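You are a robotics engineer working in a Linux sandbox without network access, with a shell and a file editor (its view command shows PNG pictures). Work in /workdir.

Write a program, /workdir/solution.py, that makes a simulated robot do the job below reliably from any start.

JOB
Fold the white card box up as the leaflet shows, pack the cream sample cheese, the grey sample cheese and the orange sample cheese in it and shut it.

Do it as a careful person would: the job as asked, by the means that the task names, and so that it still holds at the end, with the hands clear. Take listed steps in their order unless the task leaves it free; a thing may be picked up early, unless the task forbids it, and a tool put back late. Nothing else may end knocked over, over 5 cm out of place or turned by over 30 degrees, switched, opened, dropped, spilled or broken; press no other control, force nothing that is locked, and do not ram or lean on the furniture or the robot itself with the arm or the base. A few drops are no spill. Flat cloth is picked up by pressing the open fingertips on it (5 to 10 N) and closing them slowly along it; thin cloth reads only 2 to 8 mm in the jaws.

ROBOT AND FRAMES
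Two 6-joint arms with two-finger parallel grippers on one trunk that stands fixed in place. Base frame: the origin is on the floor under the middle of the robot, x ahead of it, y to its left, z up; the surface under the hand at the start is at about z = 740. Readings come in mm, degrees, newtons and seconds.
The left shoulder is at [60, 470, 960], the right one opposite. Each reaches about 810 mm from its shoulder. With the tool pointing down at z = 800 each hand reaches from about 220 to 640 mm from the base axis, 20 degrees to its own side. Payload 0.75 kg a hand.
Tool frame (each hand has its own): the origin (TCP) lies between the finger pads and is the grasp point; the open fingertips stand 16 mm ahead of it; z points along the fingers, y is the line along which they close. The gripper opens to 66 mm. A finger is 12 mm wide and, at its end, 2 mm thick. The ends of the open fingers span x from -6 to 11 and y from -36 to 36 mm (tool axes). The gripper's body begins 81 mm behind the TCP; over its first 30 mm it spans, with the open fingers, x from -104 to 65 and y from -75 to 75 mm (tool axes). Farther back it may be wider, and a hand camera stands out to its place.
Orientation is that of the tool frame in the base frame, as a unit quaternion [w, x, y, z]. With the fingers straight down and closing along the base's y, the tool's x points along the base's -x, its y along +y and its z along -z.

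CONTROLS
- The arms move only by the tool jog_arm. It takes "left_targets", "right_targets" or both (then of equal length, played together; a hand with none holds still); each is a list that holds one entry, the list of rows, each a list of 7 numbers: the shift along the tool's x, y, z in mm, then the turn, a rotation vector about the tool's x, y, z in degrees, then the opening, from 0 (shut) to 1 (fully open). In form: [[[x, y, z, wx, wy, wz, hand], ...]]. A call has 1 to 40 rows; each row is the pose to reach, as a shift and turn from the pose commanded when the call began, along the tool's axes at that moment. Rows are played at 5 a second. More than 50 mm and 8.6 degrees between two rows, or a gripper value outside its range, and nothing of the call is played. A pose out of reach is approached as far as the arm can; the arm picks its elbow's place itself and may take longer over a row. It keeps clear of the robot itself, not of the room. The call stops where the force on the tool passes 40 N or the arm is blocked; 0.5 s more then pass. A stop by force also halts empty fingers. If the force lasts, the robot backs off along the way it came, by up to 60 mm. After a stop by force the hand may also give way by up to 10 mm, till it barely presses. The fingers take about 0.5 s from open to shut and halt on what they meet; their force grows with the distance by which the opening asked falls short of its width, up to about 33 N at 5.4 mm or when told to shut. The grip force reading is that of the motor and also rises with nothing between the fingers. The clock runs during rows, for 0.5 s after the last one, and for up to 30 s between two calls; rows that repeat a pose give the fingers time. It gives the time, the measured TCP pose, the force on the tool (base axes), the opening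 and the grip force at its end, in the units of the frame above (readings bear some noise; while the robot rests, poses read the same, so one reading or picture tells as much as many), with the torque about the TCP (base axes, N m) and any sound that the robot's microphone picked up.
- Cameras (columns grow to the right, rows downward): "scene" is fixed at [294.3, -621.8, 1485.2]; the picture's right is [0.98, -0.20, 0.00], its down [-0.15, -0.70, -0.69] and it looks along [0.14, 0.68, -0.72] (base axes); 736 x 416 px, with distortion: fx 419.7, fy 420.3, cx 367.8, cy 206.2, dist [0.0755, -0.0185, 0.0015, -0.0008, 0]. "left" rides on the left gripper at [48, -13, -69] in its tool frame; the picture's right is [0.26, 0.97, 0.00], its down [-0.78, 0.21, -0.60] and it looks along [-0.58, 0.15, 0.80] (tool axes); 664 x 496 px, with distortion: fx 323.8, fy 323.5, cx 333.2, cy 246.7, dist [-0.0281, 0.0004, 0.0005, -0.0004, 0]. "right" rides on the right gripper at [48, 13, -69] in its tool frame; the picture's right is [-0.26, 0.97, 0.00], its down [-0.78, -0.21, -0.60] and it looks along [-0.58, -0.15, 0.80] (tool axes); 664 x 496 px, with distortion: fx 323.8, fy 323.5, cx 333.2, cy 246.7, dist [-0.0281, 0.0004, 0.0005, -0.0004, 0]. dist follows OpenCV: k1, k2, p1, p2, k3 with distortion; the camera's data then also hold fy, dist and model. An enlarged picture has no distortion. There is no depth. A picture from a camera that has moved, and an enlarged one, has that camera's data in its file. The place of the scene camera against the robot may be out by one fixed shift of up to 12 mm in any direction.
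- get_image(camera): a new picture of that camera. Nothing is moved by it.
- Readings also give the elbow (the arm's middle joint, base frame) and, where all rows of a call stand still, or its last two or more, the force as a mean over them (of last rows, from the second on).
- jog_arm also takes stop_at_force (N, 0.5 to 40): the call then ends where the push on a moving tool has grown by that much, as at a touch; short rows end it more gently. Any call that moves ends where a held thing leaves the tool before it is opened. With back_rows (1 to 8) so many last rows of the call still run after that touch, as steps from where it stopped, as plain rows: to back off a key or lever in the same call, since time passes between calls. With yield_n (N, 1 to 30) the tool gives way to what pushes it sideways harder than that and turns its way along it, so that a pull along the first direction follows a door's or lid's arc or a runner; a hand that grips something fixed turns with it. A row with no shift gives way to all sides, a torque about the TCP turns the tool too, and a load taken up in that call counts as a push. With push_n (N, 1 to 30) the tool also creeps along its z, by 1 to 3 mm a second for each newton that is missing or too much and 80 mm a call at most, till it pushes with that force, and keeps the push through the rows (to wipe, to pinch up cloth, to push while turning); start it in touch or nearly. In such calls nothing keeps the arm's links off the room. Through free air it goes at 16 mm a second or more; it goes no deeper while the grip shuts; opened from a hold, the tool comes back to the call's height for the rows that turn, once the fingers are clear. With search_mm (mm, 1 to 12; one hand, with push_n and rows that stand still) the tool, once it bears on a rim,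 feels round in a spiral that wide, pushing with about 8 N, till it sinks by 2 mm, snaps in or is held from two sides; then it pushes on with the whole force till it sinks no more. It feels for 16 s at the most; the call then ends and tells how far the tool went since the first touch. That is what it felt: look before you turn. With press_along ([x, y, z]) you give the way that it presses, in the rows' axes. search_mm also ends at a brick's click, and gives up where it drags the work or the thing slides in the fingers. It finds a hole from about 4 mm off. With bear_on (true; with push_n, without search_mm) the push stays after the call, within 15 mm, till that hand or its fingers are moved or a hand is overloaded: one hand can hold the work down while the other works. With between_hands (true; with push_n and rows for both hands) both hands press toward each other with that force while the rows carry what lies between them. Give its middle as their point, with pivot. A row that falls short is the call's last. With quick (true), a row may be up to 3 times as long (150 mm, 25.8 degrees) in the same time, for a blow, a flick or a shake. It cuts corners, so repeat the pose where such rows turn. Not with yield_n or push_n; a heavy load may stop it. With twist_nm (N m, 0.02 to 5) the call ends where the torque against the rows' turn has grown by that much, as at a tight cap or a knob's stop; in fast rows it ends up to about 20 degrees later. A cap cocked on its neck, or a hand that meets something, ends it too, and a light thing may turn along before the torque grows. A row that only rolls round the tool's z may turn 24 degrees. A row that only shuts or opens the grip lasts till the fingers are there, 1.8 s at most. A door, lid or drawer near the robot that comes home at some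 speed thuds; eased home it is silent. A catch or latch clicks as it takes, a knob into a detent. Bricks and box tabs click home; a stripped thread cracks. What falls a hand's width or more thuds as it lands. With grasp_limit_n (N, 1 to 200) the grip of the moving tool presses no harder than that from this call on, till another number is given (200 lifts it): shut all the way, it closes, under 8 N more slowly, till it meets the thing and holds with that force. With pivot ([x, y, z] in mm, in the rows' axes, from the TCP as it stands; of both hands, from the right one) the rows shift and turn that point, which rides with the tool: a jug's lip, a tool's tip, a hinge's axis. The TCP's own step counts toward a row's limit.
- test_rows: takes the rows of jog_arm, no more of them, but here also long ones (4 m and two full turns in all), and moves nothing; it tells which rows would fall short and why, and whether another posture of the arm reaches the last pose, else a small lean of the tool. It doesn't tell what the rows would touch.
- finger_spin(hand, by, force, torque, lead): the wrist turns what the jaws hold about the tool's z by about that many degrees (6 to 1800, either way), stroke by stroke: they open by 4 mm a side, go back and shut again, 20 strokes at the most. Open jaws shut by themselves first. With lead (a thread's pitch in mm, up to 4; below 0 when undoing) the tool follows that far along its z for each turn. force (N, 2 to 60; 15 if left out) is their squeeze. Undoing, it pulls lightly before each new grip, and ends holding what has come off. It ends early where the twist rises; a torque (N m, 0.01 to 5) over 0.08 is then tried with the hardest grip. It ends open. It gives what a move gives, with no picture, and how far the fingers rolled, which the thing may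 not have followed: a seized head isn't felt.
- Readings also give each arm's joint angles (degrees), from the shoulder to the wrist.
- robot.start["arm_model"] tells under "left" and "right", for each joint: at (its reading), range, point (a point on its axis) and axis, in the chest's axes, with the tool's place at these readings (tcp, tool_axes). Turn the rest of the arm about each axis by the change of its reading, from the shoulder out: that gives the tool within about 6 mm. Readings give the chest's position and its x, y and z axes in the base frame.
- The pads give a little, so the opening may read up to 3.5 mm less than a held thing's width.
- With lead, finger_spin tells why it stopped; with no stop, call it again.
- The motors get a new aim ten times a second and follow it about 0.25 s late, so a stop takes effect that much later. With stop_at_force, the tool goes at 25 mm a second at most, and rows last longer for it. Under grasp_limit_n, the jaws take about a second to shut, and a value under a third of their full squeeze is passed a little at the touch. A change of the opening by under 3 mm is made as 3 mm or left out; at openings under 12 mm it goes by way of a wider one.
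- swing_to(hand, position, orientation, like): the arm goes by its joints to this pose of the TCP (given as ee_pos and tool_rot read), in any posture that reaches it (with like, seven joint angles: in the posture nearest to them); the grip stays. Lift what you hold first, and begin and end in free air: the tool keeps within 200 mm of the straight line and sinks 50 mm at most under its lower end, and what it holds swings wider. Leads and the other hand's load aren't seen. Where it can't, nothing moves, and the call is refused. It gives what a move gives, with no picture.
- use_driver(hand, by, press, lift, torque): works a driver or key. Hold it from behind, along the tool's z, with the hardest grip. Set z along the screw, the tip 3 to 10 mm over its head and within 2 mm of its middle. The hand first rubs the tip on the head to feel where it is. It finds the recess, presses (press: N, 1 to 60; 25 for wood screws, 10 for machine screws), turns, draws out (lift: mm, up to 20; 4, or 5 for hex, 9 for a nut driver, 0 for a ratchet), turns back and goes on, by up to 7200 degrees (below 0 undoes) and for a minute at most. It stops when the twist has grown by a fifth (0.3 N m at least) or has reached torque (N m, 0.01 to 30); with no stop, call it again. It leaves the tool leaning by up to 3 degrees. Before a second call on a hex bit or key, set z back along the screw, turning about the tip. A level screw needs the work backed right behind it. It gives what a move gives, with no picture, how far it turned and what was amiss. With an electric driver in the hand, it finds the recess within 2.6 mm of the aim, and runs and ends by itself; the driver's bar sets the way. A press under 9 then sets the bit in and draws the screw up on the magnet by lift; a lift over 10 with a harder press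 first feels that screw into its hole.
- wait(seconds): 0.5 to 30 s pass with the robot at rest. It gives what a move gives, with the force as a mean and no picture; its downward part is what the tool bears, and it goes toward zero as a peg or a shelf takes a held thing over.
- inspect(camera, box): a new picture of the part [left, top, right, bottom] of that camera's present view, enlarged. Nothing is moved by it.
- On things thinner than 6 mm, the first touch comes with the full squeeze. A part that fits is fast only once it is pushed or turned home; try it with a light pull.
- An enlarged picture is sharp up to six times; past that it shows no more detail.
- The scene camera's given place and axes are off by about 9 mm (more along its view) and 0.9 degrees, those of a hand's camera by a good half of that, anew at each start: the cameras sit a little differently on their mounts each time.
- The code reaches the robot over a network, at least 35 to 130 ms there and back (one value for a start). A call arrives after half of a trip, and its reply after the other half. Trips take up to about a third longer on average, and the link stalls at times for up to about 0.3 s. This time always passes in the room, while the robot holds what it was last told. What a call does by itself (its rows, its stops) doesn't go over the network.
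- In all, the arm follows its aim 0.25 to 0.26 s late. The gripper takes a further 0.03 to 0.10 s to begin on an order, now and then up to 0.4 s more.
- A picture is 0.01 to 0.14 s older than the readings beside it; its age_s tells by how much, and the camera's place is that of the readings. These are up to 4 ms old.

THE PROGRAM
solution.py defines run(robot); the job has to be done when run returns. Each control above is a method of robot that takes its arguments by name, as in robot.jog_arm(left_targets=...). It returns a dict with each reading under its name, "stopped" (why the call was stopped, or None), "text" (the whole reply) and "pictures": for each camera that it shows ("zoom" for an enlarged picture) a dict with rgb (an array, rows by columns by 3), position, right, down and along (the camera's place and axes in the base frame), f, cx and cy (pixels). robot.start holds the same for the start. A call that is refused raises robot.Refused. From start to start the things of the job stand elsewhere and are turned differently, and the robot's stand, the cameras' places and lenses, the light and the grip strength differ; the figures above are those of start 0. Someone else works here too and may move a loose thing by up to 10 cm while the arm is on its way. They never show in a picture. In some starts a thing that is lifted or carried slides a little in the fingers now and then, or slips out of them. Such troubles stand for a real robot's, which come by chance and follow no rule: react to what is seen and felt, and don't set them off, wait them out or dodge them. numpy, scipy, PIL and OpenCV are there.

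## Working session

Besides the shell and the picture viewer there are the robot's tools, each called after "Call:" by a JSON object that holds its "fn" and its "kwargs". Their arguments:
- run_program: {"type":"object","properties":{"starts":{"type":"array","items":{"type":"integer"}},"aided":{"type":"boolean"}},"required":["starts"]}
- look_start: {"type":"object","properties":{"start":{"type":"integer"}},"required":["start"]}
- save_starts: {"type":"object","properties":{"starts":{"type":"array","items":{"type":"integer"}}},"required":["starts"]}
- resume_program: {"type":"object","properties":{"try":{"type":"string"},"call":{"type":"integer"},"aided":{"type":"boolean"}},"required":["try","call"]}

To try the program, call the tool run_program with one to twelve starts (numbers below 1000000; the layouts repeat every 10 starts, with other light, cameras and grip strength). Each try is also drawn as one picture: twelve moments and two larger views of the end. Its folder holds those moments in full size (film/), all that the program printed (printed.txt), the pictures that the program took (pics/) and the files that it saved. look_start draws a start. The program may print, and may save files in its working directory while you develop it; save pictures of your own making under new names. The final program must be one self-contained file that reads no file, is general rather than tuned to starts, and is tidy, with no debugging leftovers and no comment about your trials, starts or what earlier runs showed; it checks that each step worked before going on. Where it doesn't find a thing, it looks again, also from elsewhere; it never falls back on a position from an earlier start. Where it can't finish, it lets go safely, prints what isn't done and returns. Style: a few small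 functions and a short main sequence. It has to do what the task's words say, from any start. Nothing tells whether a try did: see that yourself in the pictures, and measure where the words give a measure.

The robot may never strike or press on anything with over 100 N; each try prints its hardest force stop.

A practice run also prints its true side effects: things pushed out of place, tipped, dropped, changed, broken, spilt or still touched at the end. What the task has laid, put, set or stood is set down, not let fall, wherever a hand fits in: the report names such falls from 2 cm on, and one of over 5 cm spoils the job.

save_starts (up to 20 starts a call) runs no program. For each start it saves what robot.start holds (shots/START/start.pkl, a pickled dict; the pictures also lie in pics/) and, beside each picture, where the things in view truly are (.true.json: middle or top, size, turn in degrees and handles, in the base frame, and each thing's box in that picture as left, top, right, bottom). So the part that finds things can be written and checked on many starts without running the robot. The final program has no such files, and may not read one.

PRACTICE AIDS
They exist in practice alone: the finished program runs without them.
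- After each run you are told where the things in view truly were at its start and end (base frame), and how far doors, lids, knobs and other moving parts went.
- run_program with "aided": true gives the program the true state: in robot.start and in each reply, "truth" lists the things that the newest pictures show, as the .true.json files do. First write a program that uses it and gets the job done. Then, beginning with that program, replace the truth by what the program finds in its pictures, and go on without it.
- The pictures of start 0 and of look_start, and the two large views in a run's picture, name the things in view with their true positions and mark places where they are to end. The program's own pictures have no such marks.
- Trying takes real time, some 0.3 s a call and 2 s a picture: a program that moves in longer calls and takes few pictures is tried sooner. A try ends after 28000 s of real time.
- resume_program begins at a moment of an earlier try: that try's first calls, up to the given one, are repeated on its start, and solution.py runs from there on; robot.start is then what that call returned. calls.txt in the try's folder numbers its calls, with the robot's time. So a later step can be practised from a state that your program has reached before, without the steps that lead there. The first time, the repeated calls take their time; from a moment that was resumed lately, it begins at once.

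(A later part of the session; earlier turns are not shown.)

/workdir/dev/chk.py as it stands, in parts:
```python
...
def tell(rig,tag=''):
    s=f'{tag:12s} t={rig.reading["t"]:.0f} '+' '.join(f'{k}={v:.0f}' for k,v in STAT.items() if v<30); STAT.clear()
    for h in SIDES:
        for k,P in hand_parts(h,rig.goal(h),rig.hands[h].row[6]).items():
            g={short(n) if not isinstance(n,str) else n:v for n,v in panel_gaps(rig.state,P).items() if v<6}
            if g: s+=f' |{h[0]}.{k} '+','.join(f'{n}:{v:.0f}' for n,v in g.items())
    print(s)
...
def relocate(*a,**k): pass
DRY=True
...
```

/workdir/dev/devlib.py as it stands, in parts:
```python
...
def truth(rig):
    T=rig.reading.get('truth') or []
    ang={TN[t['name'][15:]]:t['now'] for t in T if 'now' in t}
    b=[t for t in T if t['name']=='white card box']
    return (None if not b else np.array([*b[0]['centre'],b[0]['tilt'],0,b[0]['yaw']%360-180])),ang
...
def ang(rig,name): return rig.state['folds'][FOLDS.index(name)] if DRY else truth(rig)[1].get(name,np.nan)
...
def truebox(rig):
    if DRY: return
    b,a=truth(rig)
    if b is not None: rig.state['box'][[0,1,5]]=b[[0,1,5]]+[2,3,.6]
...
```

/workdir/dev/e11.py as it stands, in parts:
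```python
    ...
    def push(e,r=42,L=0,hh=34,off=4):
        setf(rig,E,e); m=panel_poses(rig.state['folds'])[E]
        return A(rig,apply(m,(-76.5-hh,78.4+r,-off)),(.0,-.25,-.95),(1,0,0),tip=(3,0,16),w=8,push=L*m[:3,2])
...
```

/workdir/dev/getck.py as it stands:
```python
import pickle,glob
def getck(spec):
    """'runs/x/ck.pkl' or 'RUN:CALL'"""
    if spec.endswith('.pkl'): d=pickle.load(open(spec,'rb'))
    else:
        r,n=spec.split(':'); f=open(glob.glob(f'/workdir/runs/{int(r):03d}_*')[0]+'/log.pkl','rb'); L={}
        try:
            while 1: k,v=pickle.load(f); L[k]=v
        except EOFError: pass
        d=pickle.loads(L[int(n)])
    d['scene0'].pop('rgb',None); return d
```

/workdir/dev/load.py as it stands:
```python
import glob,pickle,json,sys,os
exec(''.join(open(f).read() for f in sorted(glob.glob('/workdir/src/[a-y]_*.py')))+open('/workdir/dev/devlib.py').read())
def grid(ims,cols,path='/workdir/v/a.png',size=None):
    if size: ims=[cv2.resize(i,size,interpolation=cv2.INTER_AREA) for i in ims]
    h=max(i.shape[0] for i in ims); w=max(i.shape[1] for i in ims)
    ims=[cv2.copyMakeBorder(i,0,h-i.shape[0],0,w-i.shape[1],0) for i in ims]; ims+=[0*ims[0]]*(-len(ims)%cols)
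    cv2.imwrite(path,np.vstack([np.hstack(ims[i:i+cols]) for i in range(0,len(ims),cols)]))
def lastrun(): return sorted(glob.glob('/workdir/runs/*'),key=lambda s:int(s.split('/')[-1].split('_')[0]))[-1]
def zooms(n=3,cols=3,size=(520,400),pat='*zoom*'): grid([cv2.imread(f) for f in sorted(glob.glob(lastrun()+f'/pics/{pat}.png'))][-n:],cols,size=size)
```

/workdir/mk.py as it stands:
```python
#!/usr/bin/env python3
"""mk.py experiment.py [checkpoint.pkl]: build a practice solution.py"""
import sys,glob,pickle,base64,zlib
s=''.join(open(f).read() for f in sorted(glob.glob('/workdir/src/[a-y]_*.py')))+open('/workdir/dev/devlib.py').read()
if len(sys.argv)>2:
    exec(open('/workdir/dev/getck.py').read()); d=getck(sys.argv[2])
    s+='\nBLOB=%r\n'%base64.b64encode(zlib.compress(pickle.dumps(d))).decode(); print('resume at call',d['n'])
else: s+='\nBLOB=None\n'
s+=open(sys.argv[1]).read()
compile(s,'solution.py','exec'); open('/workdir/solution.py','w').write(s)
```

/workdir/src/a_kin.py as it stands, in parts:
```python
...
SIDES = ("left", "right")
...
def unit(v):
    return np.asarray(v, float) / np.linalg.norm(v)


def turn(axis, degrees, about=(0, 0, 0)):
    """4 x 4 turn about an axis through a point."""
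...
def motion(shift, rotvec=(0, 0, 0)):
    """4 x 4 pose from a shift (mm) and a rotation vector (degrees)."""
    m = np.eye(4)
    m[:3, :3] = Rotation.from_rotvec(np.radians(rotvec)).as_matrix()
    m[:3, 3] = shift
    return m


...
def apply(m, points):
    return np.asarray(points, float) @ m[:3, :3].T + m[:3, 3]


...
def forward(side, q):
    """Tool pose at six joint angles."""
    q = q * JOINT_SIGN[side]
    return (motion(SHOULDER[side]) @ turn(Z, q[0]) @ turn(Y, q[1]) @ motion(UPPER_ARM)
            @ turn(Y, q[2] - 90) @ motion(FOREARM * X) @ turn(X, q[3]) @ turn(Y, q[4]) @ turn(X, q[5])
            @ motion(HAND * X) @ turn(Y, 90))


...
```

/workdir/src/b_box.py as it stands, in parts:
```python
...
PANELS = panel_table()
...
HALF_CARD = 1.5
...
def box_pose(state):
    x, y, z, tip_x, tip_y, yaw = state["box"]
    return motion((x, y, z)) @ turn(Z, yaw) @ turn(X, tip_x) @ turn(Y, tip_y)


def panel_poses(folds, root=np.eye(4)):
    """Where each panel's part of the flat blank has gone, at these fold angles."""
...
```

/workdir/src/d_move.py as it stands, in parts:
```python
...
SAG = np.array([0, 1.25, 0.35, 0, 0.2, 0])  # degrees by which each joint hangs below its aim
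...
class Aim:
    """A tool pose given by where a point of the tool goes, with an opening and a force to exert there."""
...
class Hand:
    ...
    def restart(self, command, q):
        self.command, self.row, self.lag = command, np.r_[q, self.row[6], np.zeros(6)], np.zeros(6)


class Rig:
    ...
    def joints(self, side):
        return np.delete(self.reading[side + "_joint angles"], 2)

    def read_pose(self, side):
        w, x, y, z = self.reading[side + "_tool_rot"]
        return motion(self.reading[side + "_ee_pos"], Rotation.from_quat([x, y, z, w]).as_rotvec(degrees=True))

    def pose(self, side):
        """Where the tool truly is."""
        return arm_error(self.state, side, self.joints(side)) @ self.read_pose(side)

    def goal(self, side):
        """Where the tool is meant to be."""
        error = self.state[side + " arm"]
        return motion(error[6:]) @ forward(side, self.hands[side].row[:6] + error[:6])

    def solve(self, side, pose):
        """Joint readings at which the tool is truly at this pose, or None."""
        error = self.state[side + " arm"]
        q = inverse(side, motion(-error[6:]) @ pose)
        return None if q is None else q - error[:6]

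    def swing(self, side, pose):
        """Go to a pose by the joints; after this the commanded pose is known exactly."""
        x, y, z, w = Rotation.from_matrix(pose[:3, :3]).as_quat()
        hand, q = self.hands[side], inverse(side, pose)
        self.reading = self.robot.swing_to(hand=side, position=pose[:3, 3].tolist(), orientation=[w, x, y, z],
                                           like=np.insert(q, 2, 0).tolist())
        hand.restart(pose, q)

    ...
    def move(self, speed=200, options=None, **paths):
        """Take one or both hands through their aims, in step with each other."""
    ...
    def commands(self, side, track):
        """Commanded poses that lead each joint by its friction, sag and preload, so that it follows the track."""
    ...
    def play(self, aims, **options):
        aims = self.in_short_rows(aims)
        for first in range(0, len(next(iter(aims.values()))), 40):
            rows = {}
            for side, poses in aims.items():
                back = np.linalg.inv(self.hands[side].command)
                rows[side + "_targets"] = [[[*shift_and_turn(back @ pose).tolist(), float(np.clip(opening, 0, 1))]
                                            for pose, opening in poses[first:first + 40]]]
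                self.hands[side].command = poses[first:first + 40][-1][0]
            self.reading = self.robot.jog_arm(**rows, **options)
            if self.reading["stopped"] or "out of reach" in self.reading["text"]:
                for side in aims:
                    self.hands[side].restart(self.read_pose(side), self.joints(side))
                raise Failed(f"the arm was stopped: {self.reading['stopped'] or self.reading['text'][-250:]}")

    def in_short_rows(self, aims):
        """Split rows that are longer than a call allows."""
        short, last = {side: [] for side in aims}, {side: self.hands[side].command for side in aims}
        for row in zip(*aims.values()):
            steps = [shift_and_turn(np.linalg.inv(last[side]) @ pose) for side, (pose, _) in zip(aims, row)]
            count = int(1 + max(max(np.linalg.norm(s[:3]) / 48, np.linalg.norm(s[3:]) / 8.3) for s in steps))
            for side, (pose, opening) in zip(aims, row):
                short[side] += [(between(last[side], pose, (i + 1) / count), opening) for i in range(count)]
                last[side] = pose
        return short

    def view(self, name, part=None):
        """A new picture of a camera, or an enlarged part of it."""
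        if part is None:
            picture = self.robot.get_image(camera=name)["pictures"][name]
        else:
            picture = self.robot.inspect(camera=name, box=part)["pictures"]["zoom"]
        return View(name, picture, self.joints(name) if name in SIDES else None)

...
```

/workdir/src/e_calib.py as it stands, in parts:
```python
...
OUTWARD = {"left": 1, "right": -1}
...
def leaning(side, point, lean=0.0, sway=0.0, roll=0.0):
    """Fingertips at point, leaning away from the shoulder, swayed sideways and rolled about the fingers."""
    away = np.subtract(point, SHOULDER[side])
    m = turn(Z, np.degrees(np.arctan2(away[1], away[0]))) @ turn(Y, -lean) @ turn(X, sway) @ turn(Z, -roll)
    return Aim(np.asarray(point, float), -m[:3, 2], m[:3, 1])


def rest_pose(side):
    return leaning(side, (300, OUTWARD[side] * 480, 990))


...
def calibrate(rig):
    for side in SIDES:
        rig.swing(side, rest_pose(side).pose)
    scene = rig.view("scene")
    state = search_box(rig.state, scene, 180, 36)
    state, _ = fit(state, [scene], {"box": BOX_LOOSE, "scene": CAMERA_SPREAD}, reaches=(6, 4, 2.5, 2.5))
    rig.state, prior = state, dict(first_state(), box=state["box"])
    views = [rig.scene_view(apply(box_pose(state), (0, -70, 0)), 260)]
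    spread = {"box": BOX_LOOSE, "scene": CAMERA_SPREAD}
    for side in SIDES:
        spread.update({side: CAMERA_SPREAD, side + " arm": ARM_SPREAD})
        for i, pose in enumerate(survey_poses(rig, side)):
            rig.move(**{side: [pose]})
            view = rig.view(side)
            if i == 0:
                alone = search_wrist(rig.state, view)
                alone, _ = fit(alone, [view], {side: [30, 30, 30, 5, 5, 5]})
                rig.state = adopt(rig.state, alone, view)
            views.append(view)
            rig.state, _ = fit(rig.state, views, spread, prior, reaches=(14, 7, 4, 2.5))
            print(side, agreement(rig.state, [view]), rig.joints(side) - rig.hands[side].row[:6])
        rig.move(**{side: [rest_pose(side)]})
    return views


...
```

View /workdir/v/leaflet.png

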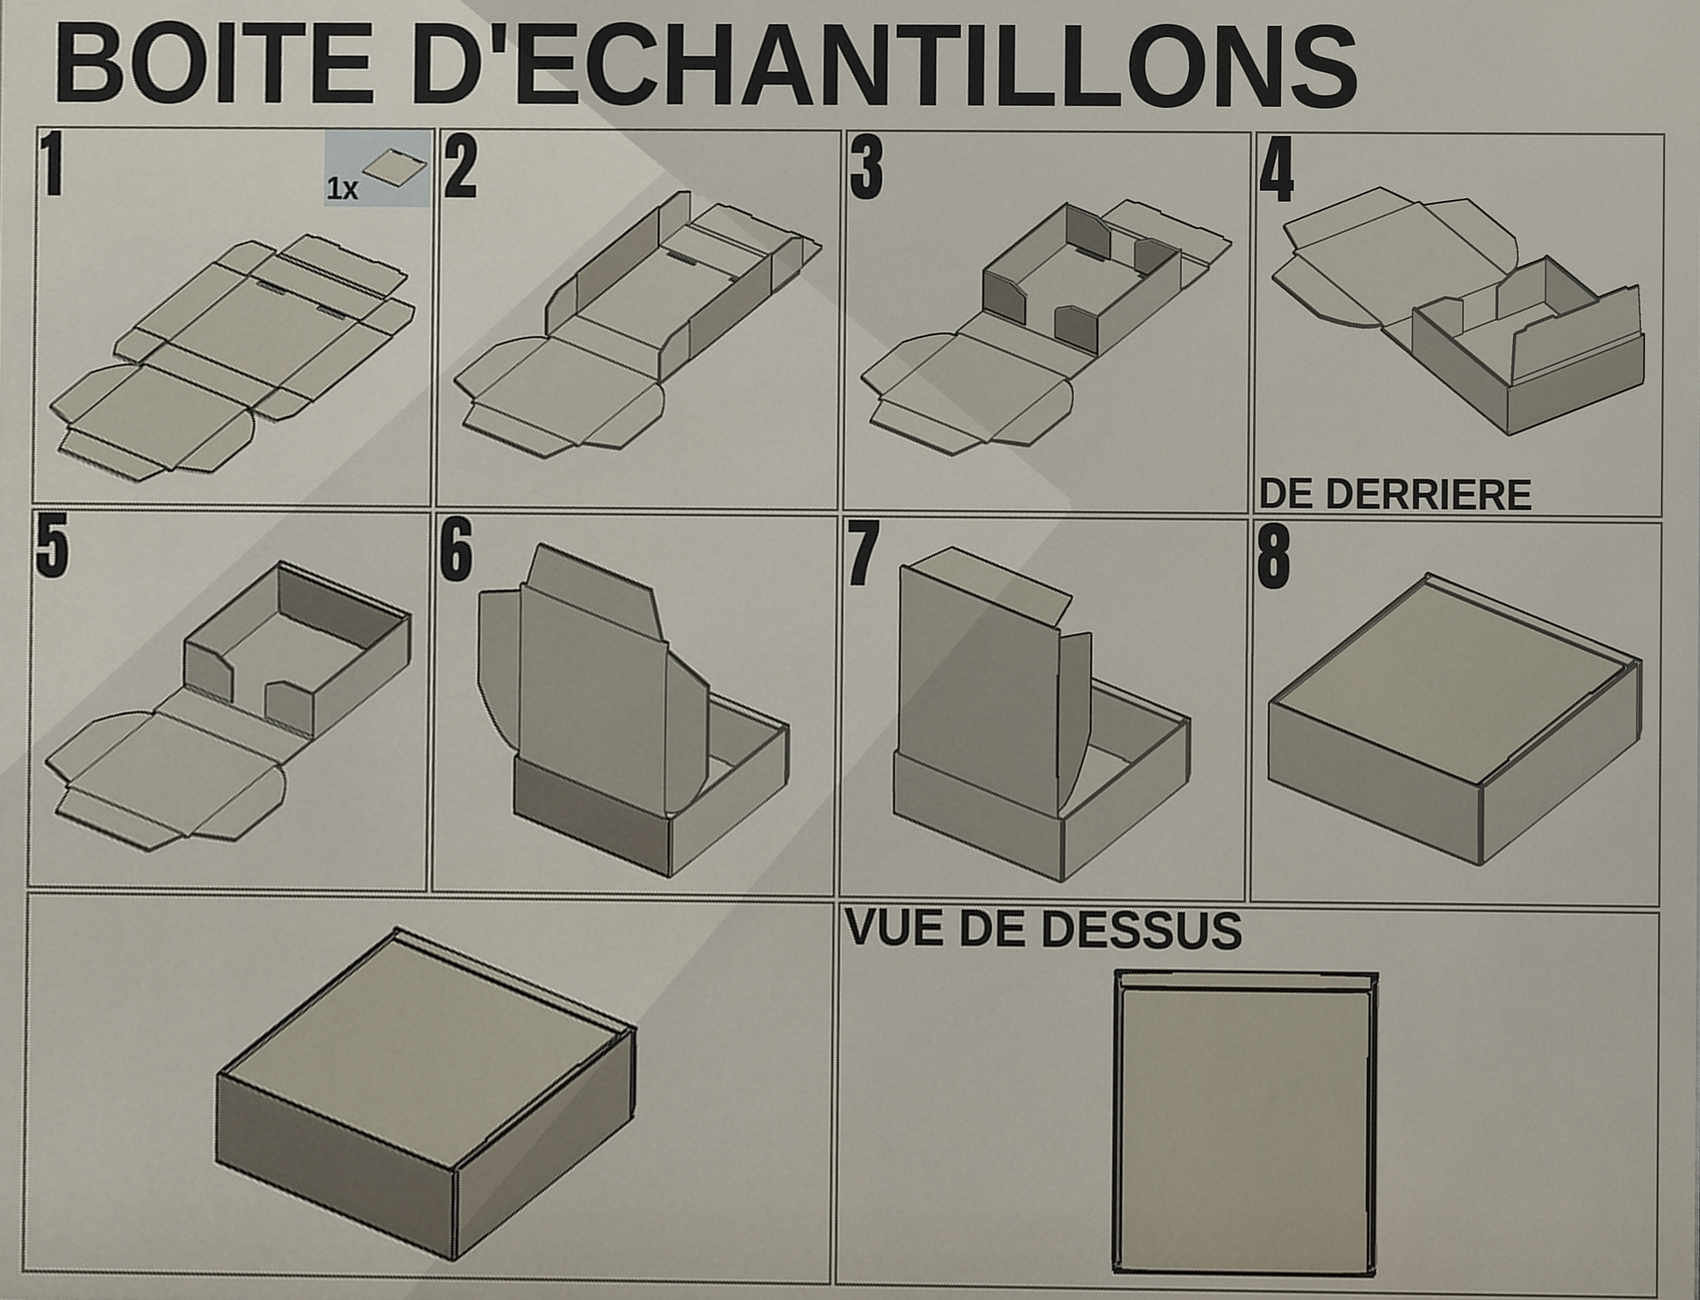

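```bash
cd /workdir && ls runs/007_start0 runs/006_start0; cat dev/e6.py dev/e7.py dev/e8.py dev/e10.py; cat runs/007_start0/printed.txt | tail -30; grep -n "def main" -A25 runs/007_start0/solution.py
```

```text
runs/006_start0:
calls.txt
ck_cal.pkl
film
film.png
pics
printed.txt
solution.py
views.pkl

runs/007_start0:
calls.txt
ck_drag.pkl
film
film.png
pics
printed.txt
solution.py
def run(robot):
    rig=restore(robot,BLOB)
    def brake(s,u,h,roll,w,H=0,v=-35,lean=17,op=None):
        m=turn(Y,-s*roll)@turn(X,lean)
        return A(rig,(s*u,v,h),-m[:3,2],-m[:3,0],tip=(10,s*(w/2+1),16),push=(0,0,-H),w=op)
    def width(roll,d=14):
        r=np.radians(roll); return d*np.cos(r)+np.sqrt(49.5**2-(d*np.sin(r))**2)
    def tips(tag,s):
        if DRY: return tell(rig,tag)
        w=rig.reading['right_gripper_width']; print(f'  {tag} a={ang(rig,("side",s)):.1f} w={w:.1f}',tipat(rig,'right',(10,s*w/2,16))[[0,2]],tipat(rig,'right',(10,-s*w/2,16))[[0,2]],rig.reading['right_finger_force'],rig.reading['right_ft_force'][2])
    for s,bias,limit,H,rolls in ((1,-5,8,20,(-3,-1,1,4,10,25)),(1,-6,14,24,(25,)),(-1,-9,8,20,(-6,-3,0,4,10,25))):
        truebox(rig); print('trial',s,bias,limit,H)
        rig.move(right=[brake(s,62,40,0,66,op=66),brake(s,62,14,bias,66)])
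        rig.move(speed=40,right=[brake(s,62,1.5,bias,66),brake(s,62,1.5,bias,66,8),brake(s,62,1.5,bias,66,H)]); tips('down',s)
        rig.move(speed=40,options={'grasp_limit_n':limit},right=[brake(s,62,1.5,bias+.1*i,65,H,op=0) for i in range(3)]); tips('squeeze',s)
        for roll in rolls:
            rig.move(speed=80,right=[brake(s,62,1.5,roll,width(roll),H)]); tips(f'roll {roll}',s)
            if rig.reading['right_gripper_width']<45 and not DRY: break
        rig.move(speed=80,right=[brake(s,62,1.5,roll,66,5,op=66),brake(s,62,1.5,roll,66,0,op=66),brake(s,55,25,roll,66)]); tips('open',s)
        rig.move(right=[brake(s,50,70,0,66)])
def run(robot):
    rig=restore0(robot,BLOB); S=('side',1)
    def hold(z): return (tool_pose(B(rig,15,20,z),Bd(rig,(.2,-.62,-.76)),Bd(rig,(1,0,.26)),tip=(8,0,16)),0)
    def push(a,r,below=0):
        a=np.radians(a); p=B(rig,76.5+r*np.cos(a)+below*np.sin(a),-50,r*np.sin(a)-below*np.cos(a))
        return tool_pose(p,Bd(rig,(-.2,.3,-.93)),Bd(rig,(-1,0,.2)),tip=(8,-33.3,16))
    up=lambda p,z: motion((0,0,z))@p
    rig.move(right=[up(push(0,56),60),up(push(0,56),12)],left=[hold(90),hold(15)])
    rig.move(speed=40,left=[hold(-9)],right=[push(0,56,3)]); tell(rig,'hold'); shot(rig); print(tipat(rig,'right',(8,-33.3,16)))
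    rig.move(speed=40,right=[push(0,40,3)]); tell(rig,'in'); print(tipat(rig,'right',(8,-33.3,16)))
    for a in (10,20,35):
        rig.move(speed=40,right=[push(a,40)]); tell(rig,f'lift {a}'); print(tipat(rig,'right',(8,-33.3,16)))
    snap(rig,80,(100,-20,10))
    rig.move(speed=60,right=[push(35,62)]); tell(rig,'off')
    if ang(rig,S)<8 and not DRY: return
    for top in (60,90,120,150):
        a0=ang(rig,S) if not DRY else top-45
        rig.move(speed=80,right=[push(a0,60,12)])
        rig.move(speed=60,right=[push(a,46 if a<50 else 40,8 if a<50 else 3) for a in np.linspace(a0,top,7)]); setf(rig,S,top); tell(rig,f'fold {top}')
        if top==120: shot(rig); snap(rig,80,(70,-20,20))
        rig.move(speed=80,right=[push(a,44,8) for a in np.linspace(top,top-55,5)]); tell(rig,'back')
    for i in range(2):
        rig.reading=rig.robot.wait(seconds=10); tell(rig,'wait')
def run(robot):
    rig=restore0(robot,BLOB)
    def hold(z,d=(0,0,0)): return (motion(d)@tool_pose(B(rig,0,0,z),Bd(rig,(.1,.15,-.98)),Bd(rig,(-1,0,0)),tip=(8,0,16)),0)
    rig.move(right=[hold(60),hold(15)]); tell(rig,'above')
    for z in (5,0,-5,-10,-15):
        rig.move(speed=40,right=[hold(z)]); tell(rig,f'z {z}'); print(tipat(rig,'right',(8,0,16)))
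    t=np.array([.79,-.61,0])
    for d in (15,30,45,60,75,90,45,0,-45,-90,0):
        rig.move(speed=60,right=[hold(-15,t*d)]); tell(rig,f't {d}'); print(tipat(rig,'right',(8,0,16)))
    for r in ((10,0,0),(-10,0,0),(0,10,0),(0,-10,0),(0,0,15),(0,0,-15)):
        rig.move(speed=60,right=[(hold(-15)[0]@motion((0,0,0),r),0)])
    rig.move(right=[hold(60)])
def main(rig):
    S=('side',-1)
    def push(a,r,below=0,N=0,L=0):
        a=np.radians(a); rad=np.array([-np.cos(a),0,np.sin(a)]); tan=np.array([np.sin(a),0,np.cos(a)])
        return A(rig,(-76.5,45,0)+r*rad-below*tan,(.27,-.2,-.95),(1,0,.3),tip=(3,-8,16),w=16,push=-N*rad+L*tan)
    for top,L,wait in ((135,5,25),(150,16,0)):
        rig.move(speed=60,left=[push(a,38,2,0,L*a/top) for a in (top-5,top)]); setf(rig,S,top); tell(rig,f'fold {top}')
        if wait: rig.reading=rig.robot.wait(seconds=wait); tell(rig,'wait')
        rig.move(speed=100,left=[push(a,44,10) for a in np.linspace(top,65,5)]); tell(rig,'back')
        rig.move(speed=100,left=[push(a,40,2) for a in (80,100,120)])
    rig.move(speed=100,left=[push(a,44,10) for a in np.linspace(120,65,5)])
    # unfold from inside
    def inside(a,r=38):
        a=np.radians(a); return A(rig,(-76.5-r*np.cos(a)+2*np.sin(a),45,r*np.sin(a)+2*np.cos(a)),(.1,-.2,-.95),(1,0,.1),tip=(3,-9,16),w=16)
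    rig.move(left=[push(70,70,5),inside(100,70),inside(100)])
    for low in (45,20):
        rig.move(speed=60,left=[inside(a) for a in np.linspace(80,low,4)]); tell(rig,f'open {low}')
        rig.move(speed=100,left=[inside(a) for a in np.linspace(low,90,4)]); tell(rig,f'back')
[35] above t=63 box [449  17 741   0  -8]  |r e[-1  0 -3] F[1 1 3] w66
[36] press 3 t=64 box [449  17 742   0  -8]  |r e[-1  1  1] F[-1 -2  7] w66
[37] press 0 t=64 box [449  17 741   0  -8]  |r e[-1  1  4] F[-4 -6 11] w66
[38] press -4 t=65 box [450  18 741   0  -8]  |r e[1 2 8] F[-3 -4 13] w66
[39] press -8 t=66 box [450  19 741   0  -8]  |r e[ 1  2 12] F[-11 -12  20] w66
[40] press -12 t=67 box [452  20 741   0  -8]  |r e[ 2  4 16] F[-12 -13  21] w66
[41] dragged t=69 box [403 -20 741   0  -5]  |r e[ 9 10 16] F[8 9 4] w66
[42] up t=70 box [400 -23 741   0  -5]  |r e[-1 -1  0] F[ 0 -1 -6] w66
located [402.02 -20.06 741.5    0.     0.    -4.22] (np.float64(1.0), 297)
checkpoint drag call 43
Traceback (most recent call last):
  File "solution.py", line 628, in run
    rig.move(right=[hold('right',0,-100,30,30),hold('right',0,-100,-8,30)]); tell(rig,'hold')
    ~~~~~~~~^^^^^^^^^^^^^^^^^^^^^^^^^^^^^^^^^^^^^^^^^^^^^^^^^^^^^^^^^^^^^^^
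  File "solution.py", line 448, in move
    self.play({side: self.aims(side, track[1:]) for side, track in tracks.items()})
    ~~~~~~~~~^^^^^^^^^^^^^^^^^^^^^^^^^^^^^^^^^^^^^^^^^^^^^^^^^^^^^^^^^^^^^^^^^^^^^^
  File "solution.py", line 470, in play
    raise Failed(f"the arm was stopped: {self.reading['stopped']}")
<run_path>.Failed: the arm was stopped: stopped in row 4 (right hand): the force on the tool passed its limit at 40 N (the readings are from after the stop); the commanded pose is now the measured one
```

```bash
cd /workdir && cat > src/f_stance.py <<'EOF'


# ---------------------------------------------------------------- holding and folding card

HOLD_FORCE = 16.0
TABLE_FRICTION = 0.3


class Stance:
    """A hand's attitude in a frame: fingers along -z, jaws along x, leaning toward +y by lean degrees."""

    def __init__(self, frame, lean=0.0, facing=1):
        self.frame, self.lean, self.facing = frame, lean, facing

    def aim(self, x, z, finger, opening, roll=0.0, y=0.0, push=(0, 0), grip=None):
        """The outer (1) or inner (-1) fingertip at x, y, z; a roll above 0 raises the outer one."""
        axes = self.frame[:3, :3]
        hand = axes @ (turn(Y, -roll) @ turn(X, self.lean))[:3, :3]
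        corner = 2.5 + 8 * np.clip(-self.facing * self.lean / 5, -1, 1)
        return Aim(apply(self.frame, (x, y, z)), -hand[:, 2], self.facing * hand[:, 0],
                   (corner, self.facing * finger * (opening / 2 + 1), 16), opening if grip is None else grip,
                   axes @ (push[0], 0, push[1]))


def crease_frame(state, name):
    """Frame on a panel's crease: x along the unfolded panel, z off the inner face of the panel it hangs on."""
    parent, point, axis, _ = PANELS[name]
    frame = motion(point)
    frame[:3, :3] = np.column_stack([np.cross(Z, axis), -axis, Z])
    return panel_poses(state["folds"], box_pose(state))[parent] @ frame


def on_arc(angle, radius, behind=0.0):
    """Place in a crease frame of a point behind the outer face of a panel at this angle."""
    a = np.radians(angle)
    return radius * np.cos(a) + behind * np.sin(a), radius * np.sin(a) - behind * np.cos(a)


def pressing(side, point, force=0.0, drag=(0, 0, 0), lean=15, sway=0, roll=0):
    """Nearly shut fingertips on a point, pressing down."""
    axes = leaning(side, point, lean, sway, roll).pose[:3, :3]
    tip = (2.5 + 8 * np.clip(-axes[2, 0] * 12, -1, 1), 5 * np.clip(-axes[2, 1] * 12, -1, 1), 16)
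    return Aim(np.asarray(point, float), axes[:, 2], axes[:, 1], tip, 8, np.add(drag, (0, 0, -force)))


def slide_box(rig, goal, spots, force=10.0):
    """Press both hands on the card and slide it over the table to goal (x, y, yaw)."""
    start = rig.state["box"]
    end = np.r_[goal[:2], start[2:5], goal[2]]

    def at(side, part, height=0.0):
        return apply(box_pose({"box": start + part * (end - start)}), (*spots[side], HALF_CARD + height))

    rig.move(**{side: [pressing(side, at(side, 0, h)) for h in (90, 15)] for side in SIDES})
    rig.move(50, **{side: [pressing(side, at(side, 0), f) for f in (0, force / 2, force)] for side in SIDES})
    drag = {side: TABLE_FRICTION * force * unit(at(side, 1) - at(side, 0)) for side in SIDES}
    rig.move(70, **{side: [pressing(side, at(side, part), force, drag[side]) for part in (0, 0.25, 0.5, 0.75, 1)]
                    for side in SIDES})
    rig.move(70, **{side: [pressing(side, at(side, 1, h), f) for h, f in ((0, force), (0, force / 2), (0, 0), (15, 0), (90, 0))]
                    for side in SIDES})
    rig.state["box"] = end
EOF
cat > dev/e12.py <<'EOF'
def main(rig):
    slide_box(rig,(408,-50,0),{'left':(0,110),'right':(0,-130)}); tell(rig,'slid')
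    rig.move(left=[rest_pose('left')],right=[rest_pose('right')]); relocate(rig,True); tell(rig,'rest')
    st=Stance(crease_frame(rig.state,('side',1)),17,-1)
    def tips(tag):
        if DRY: return tell(rig,tag)
        w=rig.reading['right_gripper_width']; L=np.linalg.inv(st.frame)@rig.pose('right')
        print(f'  {tag} a={ang(rig,("side",1)):.1f} w={w:.1f}',apply(L,(10.5,w/2,16))[[0,2]].round(1),apply(L,(10.5,-w/2,16))[[0,2]].round(1),rig.reading['right_finger_force'])
    def width(roll,d=12):
        r=np.radians(roll); return d*np.cos(r)+np.sqrt(49.5**2-(d*np.sin(r))**2)
    for k in range(3):
        H=18; bias=-6
        a=lambda z,roll,w=66,H=0,grip=None,x=-12: st.aim(x,z,-1,w,roll,-35,(0,-H),grip)
        rig.move(right=[a(50,0),a(14,bias)])
        rig.move(40,right=[a(1.5,bias),a(1.5,bias,66,8),a(1.5,bias,66,H)]); tips('down')
        rig.move(40,{'grasp_limit_n':10},right=[a(1.5,bias+.1*i,63,H,0) for i in range(3)]); tips('squeeze')
        for roll in (0,8,16,24,32):
            rig.move(80,right=[a(1.5,roll,width(roll),H,0)]); tips(f'roll {roll}')
            if rig.reading['right_gripper_width']<45 and not DRY: break
        rig.move(80,right=[a(1.5,roll,66,5),a(1.5,roll),a(25,roll,x=-20)]); tips('open')
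        if DRY or ang(rig,('side',1))>12: break
EOF
python3 dev/chk.py dev/e12.py runs/006_start0/ck_cal.pkl; ./mk.py dev/e12.py runs/006_start0/ck_cal.pkl
```

```text
slid         t=69 rq4=27
rest         t=72 
down         t=77  |r.f+ floor:1 |r.f- s+:5
squeeze      t=78  |r.f+ s+:-1 |r.f- s+:-1
roll 0       t=79  |r.f+ s+:1 |r.f- s+:1
roll 8       t=80  |r.f+ s+:5 |r.f- s+:5
roll 16      t=81 
roll 24      t=82 rq4=24
roll 32      t=83 rq4=16
open         t=85 rq4=17
resume at call 34
```

Call:
{"fn": "resume_program", "kwargs": {"try": "006_start0", "call": 34, "aided": true}}

```text
start 0: the program ran to its end; ended at 84 s after 13 calls; force stops 1, the hardest at 40 N; side effects: none; picture: runs/023_start0/film.png
truly, at the start (base frame, mm): white card box middle [449.0, 17.0, 741.0], turned 172.0 degrees; cream sample cheese middle [337.0, 265.0, 759.0], turned 144.0 degrees; white card box inside top [448.0, 15.0, 743.0], turned 172.0 degrees; grey sample cheese middle [674.0, 209.0, 758.0], turned 148.0 degrees; orange sample cheese middle [491.0, 255.0, 757.0], turned -140.0 degrees; white card box right back ear middle [334.0, -74.0, 741.0], turned to 0.0 degrees (shut 90.0, open 0.0); white card box back wall middle [434.0, -89.0, 741.0], turned to -0.0 degrees (shut 90.0, open 0.0); white card box right side middle [348.0, 31.0, 741.0], turned to -0.0 degrees (shut 90.0, open 0.0); white card box right lid wing middle [330.0, -179.0, 741.0], turned to 0.0 degrees (shut 90.0, open 0.0); white card box lid middle [420.0, -189.0, 741.0], turned to 0.0 degrees (shut 90.0, open 0.0); white card box left back ear middle [534.0, -102.0, 741.0], turned to 0.0 degrees (shut 90.0, open 0.0); white card box inner wall middle [471.0,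 177.0, 741.0], turned to 0.0 degrees (shut 90.0, open 0.0); white card box right front ear middle [363.0, 137.0, 741.0], turned to -0.0 degrees (shut 90.0, open 0.0); white card box left lid wing middle [510.0, -204.0, 741.0], turned to 0.0 degrees (shut 90.0, open 0.0); white card box wall top middle [467.0, 149.0, 741.0], turned to -0.0 degrees (shut 90.0, open 0.0); white card box left side middle [549.0, 3.0, 741.0], turned to -0.0 degrees (shut 90.0, open 0.0)
truly, at the end (base frame, mm): white card box middle [404.0, -45.0, 741.0], turned 177.0 degrees; cream sample cheese middle [337.0, 265.0, 759.0], turned 144.0 degrees; white card box inside top [404.0, -47.0, 743.0], turned 177.0 degrees; grey sample cheese middle [674.0, 209.0, 758.0], turned 148.0 degrees; orange sample cheese middle [491.0, 255.0, 757.0], turned -140.0 degrees; white card box left side middle [505.0, -50.0, 742.0], turned to 0.1 degrees (shut 90.0, open 0.0); white card box left back ear middle [500.0, -156.0, 742.0], turned to 0.1 degrees (shut 90.0, open 0.0); white card box back wall middle [399.0, -152.0, 741.0], turned to 0.0 degrees (shut 90.0, open 0.0); white card box left front ear middle [510.0, 57.0, 742.0], turned to 0.1 degrees (shut 90.0, open 0.0); white card box front wall middle [409.0, 61.0, 742.0], turned to 0.3 degrees (shut 90.0, open 0.0); white card box left lid wing middle [485.0, -260.0, 742.0], turned to 0.5 degrees (shut 90.0, open 0.0); white card box wall top middle [410.0, 89.0, 742.0], turned to 0.6 degrees (shut 90.0, open 0.0); white card box lid middle [394.0, -253.0, 741.0], turned to -0.0 degrees (shut 90.0, open 0.0); white card box right side middle [303.0, -41.0, 742.0], turned to 0.1 degrees (shut 90.0, open 0.0); white card box inner wall middle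 [411.0, 116.0, 742.0], turned to -0.0 degrees (shut 90.0, open 0.0); white card box right back ear middle [298.0, -146.0, 742.0], turned to 0.0 degrees (shut 90.0, open 0.0)
truly, parts that move: white card box right back ear turns from 90 (shut) to 0 (open) degrees: 0 at the start, 0 to 0 on the way, 0 at the end; white card box back wall turns from 90 (shut) to 0 (open) degrees: -0 at the start, -0.1 to 0.1 on the way, 0 at the end; white card box right side turns from 90 (shut) to 0 (open) degrees: -0 at the start, -0 to 0.1 on the way, 0.1 at the end; white card box right lid wing turns from 90 (shut) to 0 (open) degrees: 0 at the start, 0 to 0.2 on the way, 0.2 at the end; white card box lid turns from 90 (shut) to 0 (open) degrees: 0 at the start, 0 to 0.1 on the way, -0 at the end; white card box left back ear turns from 90 (shut) to 0 (open) degrees: 0 at the start, 0 to 0.1 on the way, 0.1 at the end; white card box inner wall turns from 90 (shut) to 0 (open) degrees: 0 at the start, 0 to 0 on the way, -0 at the end; white card box right front ear turns from 90 (shut) to 0 (open) degrees: -0 at the start, -0 to 0.1 on the way, 0.1 at the end
[38] slid t=69 box [414 -44 742   0  -3] rim=1 |l e[ 0  0 -1] F[ 1  0 -5] w9 |r e[ 2 -2  3] F[-1 -2 -6] w8
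located [416.03 -40.32 741.5    0.     0.    -2.86] (np.float64(0.9652996845425867), 306)
[40] rest t=72 box [414 -44 742   0  -3] 
  down a=0.0 w=64.6 [-4.9  3.4] [59.5 -0.6] 0.1
  squeeze a=0.1 w=52.0 [4.1 2. ] [56.  -0.3] 4.4
  roll 0 a=0.1 w=42.2 [4.7 2.1] [46.9  3.6] 0.8
  open a=0.1 w=66.0 [-20.2  21.6] [45.8 21.4] 0.0
FAILED the arm was stopped: stopped in row 4 (right hand): the force on the tool passed its limit at 40 N (the readings are from after the stop); the commanded pose is now the measured one
```

```bash
cd /workdir && python3 - <<'EOF'
import re
s=open('src/d_move.py').read()
s=s.replace('''                for side in aims:
                    self.hands[side].restart(self.read_pose(side), self.joints(side))
''','''                for side in SIDES:
                    self.hands[side].restart(forward(side, self.joints(side) - SAG), self.joints(side))
''')
s=s.replace('''    def in_short_rows(''','''    def rise(self, side, height):
        """Lift a hand straight up, and learn its commanded pose anew."""
        q = self.solve(side, motion(height * Z) @ self.pose(side))
        self.play({side: self.commands(side, np.linspace(self.hands[side].row, np.r_[q, self.hands[side].row[6], np.zeros(6)], 6))})
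        self.swing(side, forward(side, q - SAG))

    def in_short_rows(''')
open('src/d_move.py','w').write(s)
EOF
cat > dev/e13.py <<'EOF'
def p1(rig,h,name,L,lean,facing,y,bias,H,limit,rolls,x0=-11):
    truebox(rig); st=Stance(crease_frame(rig.state,name),lean,facing); print('trial',name,bias,H,limit)
    def tips(tag):
        if DRY: tell(rig,tag); return x0,L-x0
        w=rig.reading[h+'_gripper_width']; M=np.linalg.inv(st.frame)@rig.pose(h); c=st.aim(0,0,1,0).tip[0]
        i,o=apply(M,(c,-facing*(w/2+1),16)),apply(M,(c,facing*w/2,16)); b=truth(rig)[0]
        print(f'  {tag} a={ang(rig,name):.1f} w={w:.1f}',i[[0,2]].round(1),o[[0,2]].round(1),rig.reading[h+'_finger_force'],np.round(rig.reading[h+'_ft_force']),None if b is None else b[:2]); return i[0],w
    def width(roll,d):
        r=np.radians(roll); return d*np.cos(r)+np.sqrt(L**2-(d*np.sin(r))**2)
    a=lambda z,roll,w=66,H=0,grip=None,x=x0: st.aim(x,z,-1,w,roll,y,(0,-H),grip)
    rig.move(**{h:[a(40,0),a(12,bias)]}); rig.move(40,**{h:[a(5,bias)]}); tips('hover')
    rig.move(40,**{h:[a(1.5,bias),a(1.5,bias,66,H/2),a(1.5,bias,66,H)]}); x,w=tips('down')
    rig.move(40,{'grasp_limit_n':limit},**{h:[a(1.5,bias+.02*i,max(L-x,66-i),H,0,x) for i in range(3 if limit>=8 else 8)]}); x,w=tips('squeeze')
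    for roll in rolls:
        rig.move(80,**{h:[a(1.5,roll,width(roll,w-L),H,0,x)]}); tips(f'roll {roll}')
        if rig.reading[h+'_gripper_width']<L-5 and not DRY: break
    rig.move(80,{'grasp_limit_n':200},**{h:[a(1.5,roll,66,5,x=x),a(1.5,roll,x=x),a(25,roll,x=x-8),a(45,0,x=x-8)]}); tips('open')
def main(rig):
    for args in (('right',('side',1),49.5,10,-1,-55,-3,13,5,(0,5,12,20,28)),('right',('side',-1),49.5,-8,1,-20,-3,13,5,(0,5,12,20,30)),
                 ('right',('wing',1),42,8,-1,-220,-3,13,8,(0,5,12,20,30),-14),('right',('wing',-1),42,-8,1,220,-4,16,8,(0,5,12,20,30),-14)):
        try: p1(rig,*args)
        except Failed as e:
            print(e); rig.rise('right',60)
EOF
python3 dev/chk.py dev/e13.py 23:40 | grep -v "^roll [0-9] \|^hover\|^squeeze"; ./mk.py dev/e13.py 23:40
```

```text
Traceback (most recent call last):
  File "/workdir/dev/chk.py", line 88, in <module>
    exec(open('/workdir/dev/getck.py').read()); d=getck(sys.argv[2]); BLOB=base64.b64encode(zlib.compress(pickle.dumps(d)))
                                                  ~~~~~^^^^^^^^^^^^^
  File "<string>", line 10, in getck
KeyError: 40
Traceback (most recent call last):
  File "/workdir/./mk.py", line 6, in <module>
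    exec(open('/workdir/dev/getck.py').read()); d=getck(sys.argv[2])
                                                  ~~~~~^^^^^^^^^^^^^
  File "<string>", line 10, in getck
KeyError: 40
```

```bash
cd /workdir && python3 - <<'EOF'
s=open('dev/getck.py').read()
s=s.replace("d=pickle.loads(L[int(n)])","""n=int(n); d=pickle.loads(L[max(k for k in L if k<=n)]); d['n']=n
        if n not in L and max(L)>n: d['state']=pickle.loads(L[min(k for k in L if k>n)])['state']""")
open('dev/getck.py','w').write(s)
EOF
sed -i "s/('right',('wing',1),42,8,-1,-220,/('right',('wing',1),42,8,-1,-220,/" dev/e13.py
python3 dev/chk.py dev/e13.py 23:40 | grep -v "^roll [0-9] \|^hover\|^squeeze"; ./mk.py dev/e13.py 23:40
```

```text
trial ('side', 1) -3 13 5
down         t=78  |r.f+ floor:0 |r.f- s+:5
roll 12      t=83 
roll 20      t=84 
roll 28      t=85 rq4=29
open         t=87 rq4=30
trial ('side', -1) -3 13 5
down         t=91  |r.f+ s-:5 |r.f- floor:0
roll 12      t=96 
roll 20      t=97 
roll 30      t=98 
open         t=100 
trial ('wing', 1) -3 13 8
down         t=105  |r.f+ lid:0
roll 12      t=108  |r.f+ w+:6
roll 20      t=109 rq4=20
roll 30      t=111 rq4=12
open         t=115 rq4=12
trial ('wing', -1) -4 16 8
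down         t=119 rq4=22 |r.f- lid:0
roll 12      t=123  |r.f- w-:6
roll 20      t=124 
roll 30      t=125 
open         t=127 
resume at call 40
```

Call:
{"fn": "resume_program", "kwargs": {"try": "023_start0", "call": 40, "aided": true}}

```text
start 0: the program ran to its end; ended at 119 s after 32 calls; force stops 0; side effects: none; picture: runs/024_start0/film.png
truly, at the start (base frame, mm): white card box middle [449.0, 17.0, 741.0], turned 172.0 degrees; cream sample cheese middle [337.0, 265.0, 759.0], turned 144.0 degrees; white card box inside top [448.0, 15.0, 743.0], turned 172.0 degrees; grey sample cheese middle [674.0, 209.0, 758.0], turned 148.0 degrees; orange sample cheese middle [491.0, 255.0, 757.0], turned -140.0 degrees; white card box right back ear middle [334.0, -74.0, 741.0], turned to 0.0 degrees (shut 90.0, open 0.0); white card box back wall middle [434.0, -89.0, 741.0], turned to -0.0 degrees (shut 90.0, open 0.0); white card box right side middle [348.0, 31.0, 741.0], turned to -0.0 degrees (shut 90.0, open 0.0); white card box right lid wing middle [330.0, -179.0, 741.0], turned to 0.0 degrees (shut 90.0, open 0.0); white card box lid middle [420.0, -189.0, 741.0], turned to 0.0 degrees (shut 90.0, open 0.0); white card box left back ear middle [534.0, -102.0, 741.0], turned to 0.0 degrees (shut 90.0, open 0.0); white card box inner wall middle [471.0, 177.0, 741.0], turned to 0.0 degrees (shut 90.0, open 0.0); white card box right front ear middle [363.0, 137.0, 741.0], turned to -0.0 degrees (shut 90.0, open 0.0); white card box left lid wing middle [510.0, -204.0, 741.0], turned to 0.0 degrees (shut 90.0, open 0.0); white card box wall top middle [467.0, 149.0, 741.0], turned to -0.0 degrees (shut 90.0, open 0.0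); white card box left side middle [549.0, 3.0, 741.0], turned to -0.0 degrees (shut 90.0, open 0.0)
truly, at the end (base frame, mm): white card box middle [420.0, -39.0, 742.0], turned 177.0 degrees; cream sample cheese middle [337.0, 265.0, 759.0], turned 144.0 degrees; white card box inside top [420.0, -41.0, 743.0], turned 177.0 degrees; grey sample cheese middle [674.0, 209.0, 758.0], turned 148.0 degrees; orange sample cheese middle [491.0, 255.0, 757.0], turned -140.0 degrees; white card box right lid wing middle [319.0, -245.0, 742.0], turned to 0.6 degrees (shut 90.0, open 0.0); white card box lid middle [410.0, -246.0, 741.0], turned to 0.1 degrees (shut 90.0, open 0.0); white card box right back ear middle [314.0, -140.0, 742.0], turned to 0.3 degrees (shut 90.0, open 0.0); white card box lid flap middle [405.0, -342.0, 742.0], turned to 0.3 degrees (shut 90.0, open 0.0); white card box back wall middle [415.0, -145.0, 742.0], turned to -0.2 degrees (shut 90.0, open 0.0); white card box left lid wing middle [500.0, -253.0, 742.0], turned to 0.5 degrees (shut 90.0, open 0.0); white card box right side middle [319.0, -34.0, 742.0], turned to 0.3 degrees (shut 90.0, open 0.0); white card box left back ear middle [516.0, -149.0, 742.0], turned to 0.2 degrees (shut 90.0, open 0.0); white card box left side middle [521.0, -44.0, 742.0], turned to 0.3 degrees (shut 90.0, open 0.0); white card box right front ear middle [324.0, 73.0, 742.0], turned to 0.2 degrees (shut 90.0, open 0.0); white card box front wall middle [425.0, 67.0, 741.0], turned to 0.0 degrees (shut 90.0, open 0.0)
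truly, parts that move: white card box right back ear turns from 90 (shut) to 0 (open) degrees: 0 at the start, 0 to 0.3 on the way, 0.3 at the end; white card box back wall turns from 90 (shut) to 0 (open) degrees: -0 at the start, -0.2 to 0.1 on the way, -0.2 at the end; white card box right side turns from 90 (shut) to 0 (open) degrees: -0 at the start, -0 to 8.6 on the way, 0.3 at the end; white card box right lid wing turns from 90 (shut) to 0 (open) degrees: 0 at the start, 0 to 0.6 on the way, 0.6 at the end; white card box lid turns from 90 (shut) to 0 (open) degrees: 0 at the start, -0.1 to 0.1 on the way, 0.1 at the end; white card box left back ear turns from 90 (shut) to 0 (open) degrees: 0 at the start, 0 to 0.3 on the way, 0.2 at the end; white card box inner wall turns from 90 (shut) to 0 (open) degrees: 0 at the start, 0 to 0 on the way, -0 at the end; white card box right front ear turns from 90 (shut) to 0 (open) degrees: -0 at the start, -0 to 0.2 on the way, 0.2 at the end
trial ('side', 1) -3 13 5
  hover a=0.0 w=65.9 [-11.3   3.7] [55.5 -0.2] 0.0 [-18. -12.   5.] [414. -44.]
  down a=0.0 w=64.3 [-9.4  2.6] [55.8 -0.4] 0.1 [-15. -10.  21.] [414. -44.]
  squeeze a=0.6 w=55.8 [-3.5  2. ] [53.2  0.4] 6.6 [9. 7. 7.] [418. -43.]
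  roll 0 a=3.0 w=55.8 [-3.7  2. ] [53.1  2.6] 6.3 [11.  7.  8.] [418. -43.]
  roll 5 a=8.3 w=55.6 [-3.9  2.2] [52.5  7.1] 5.9 [11.  8.  7.] [418. -43.]
  roll 12 a=0.1 w=41.8 [-1.3  2.2] [40.6 10.8] 0.0 [7. 6. 8.] [421. -43.]
  open a=0.2 w=65.6 [-11.1  41.2] [55.5 41.1] 0.1 [-16. -11.   2.] [416. -43.]
trial ('side', -1) -3 13 5
  hover a=0.1 w=65.5 [-8.4  1.8] [58.  -1.7] 0.1 [-2. -4.  5.] [416. -43.]
  down a=0.1 w=65.9 [-9.   1.9] [57.8 -1.4] 1.2 [-2. -6. 17.] [416. -43.]
  squeeze a=0.1 w=55.9 [-8.7  1.8] [48.1 -0.4] 13.0 [-2. -5. 16.] [416. -43.]
  roll 0 a=3.4 w=55.9 [-8.6  1.9] [48.3  2.5] 6.7 [-7. -9. 17.] [416. -43.]
  roll 5 a=8.6 w=55.7 [-8.8  1.8] [47.7  6.8] 5.9 [ -7. -10.  19.] [416. -43.]
  roll 12 a=0.1 w=40.6 [-6.9  2. ] [33.9 10.3] 0.1 [-3. -5. 13.] [414. -43.]
  open a=0.3 w=65.8 [-14.6  45.2] [52.2 45.2] 0.0 [ 9. 14. -5.] [417. -41.]
trial ('wing', 1) -3 13 8
  hover a=0.5 w=65.8 [-13.3   4.3] [53.4  0.5] 0.1 [-12.  -5.   4.] [417. -41.]
  down a=0.5 w=63.6 [-10.3   2.6] [54.2 -0.4] 0.1 [-4. -1. 21.] [417. -41.]
  squeeze a=0.5 w=52.3 [-2.3  2.1] [51.  -0.1] 3.2 [ 0.  1. 19.] [421. -42.]
  roll 0 a=4.2 w=49.8 [-2.3  2.2] [48.5  2.6] 8.5 [8. 4. 6.] [421. -42.]
  roll 5 a=9.9 w=49.6 [-2.2  2.4] [48.2  7. ] 7.6 [9. 4. 5.] [421. -42.]
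  roll 12 a=0.1 w=44.0 [-1.1  2.2] [42.9 11.3] 0.1 [7. 3. 5.] [422. -42.]
  roll 20 a=0.1 w=28.6 [2.  2.6] [30.1 12.1] 0.2 [8. 4. 2.] [423. -43.]
  open a=0.3 w=65.6 [-11.2  43.8] [55.4 43.8] 0.1 [-12.  -4.   2.] [420. -41.]
trial ('wing', -1) -4 16 8
  hover a=0.3 w=65.6 [-15.4   5. ] [51.1  0.2] 0.0 [2. 1. 3.] [420. -41.]
  down a=0.3 w=64.8 [-14.5   3.6] [51.2 -0.8] 0.1 [ 4. -0. 20.] [420. -41.]
  squeeze a=0.3 w=55.0 [-4.9  1.8] [51.1 -1. ] 6.6 [-9. -4. 27.] [418. -41.]
  roll 0 a=0.0 w=44.3 [-3.5  2. ] [41.8  2.1] 3.4 [-1. -1. 14.] [417. -41.]
  roll 5 a=0.1 w=32.8 [1.2 1.9] [34.9  4.7] 1.2 [-1. -2. 11.] [415. -41.]
  open a=0.6 w=66.0 [-15.3  48.8] [51.7 48. ] 0.0 [ 7.  5. -4.] [420. -39.]
```

```bash
cd /workdir && python3 - <<'EOF'
s=open('dev/e13.py').read()
s=s[:s.index('def main')]
s=s.replace("x0=-11):","x0=-11,pics=False):")
s=s.replace("tips(f'roll {roll}')\n","tips(f'roll {roll}')\n        if pics and not DRY and roll in pics: tipzoom(rig,h,(2.5,facing*rig.reading[h+'_gripper_width']/2,14))\n")
s=s.replace("; tips('hover')","").replace("; tips('open')","; print('  rest',ang(rig,name))")
s+='''
def tipzoom(rig,h,p,r=40):
    R=np.array([[0.26*OUTWARD[h],.97,0],[-.78,.21*OUTWARD[h],-.6],[-.58,.15*OUTWARD[h],.8]]); c=R@(np.array(p)-[48,-13*OUTWARD[h],-69])
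    u,v=333+324*c[:2]/c[2]; rig.view(h,[int(u-r*1.3),int(v-r),int(u+r*1.3),int(v+r)])
def main(rig):
    for args in (('right',('side',-1),49.5,0,1,-20,-3,13,5,(0,3,6,8,10,12,15,20,30),-11,(0,6,8)),('right',('side',-1),49.5,0,1,-20,-3,18,10,(0,6,10,14,18,24,30)),
                 ('right',('wing',-1),42,0,1,220,-3,16,8,(30,),-14)):
        try: p1(rig,*args)
        except Failed as e:
            print(e); rig.rise('right',60)
'''
open('dev/e14.py','w').write(s)
EOF
./mk.py dev/e14.py 23:40
```

```text
resume at call 40
```

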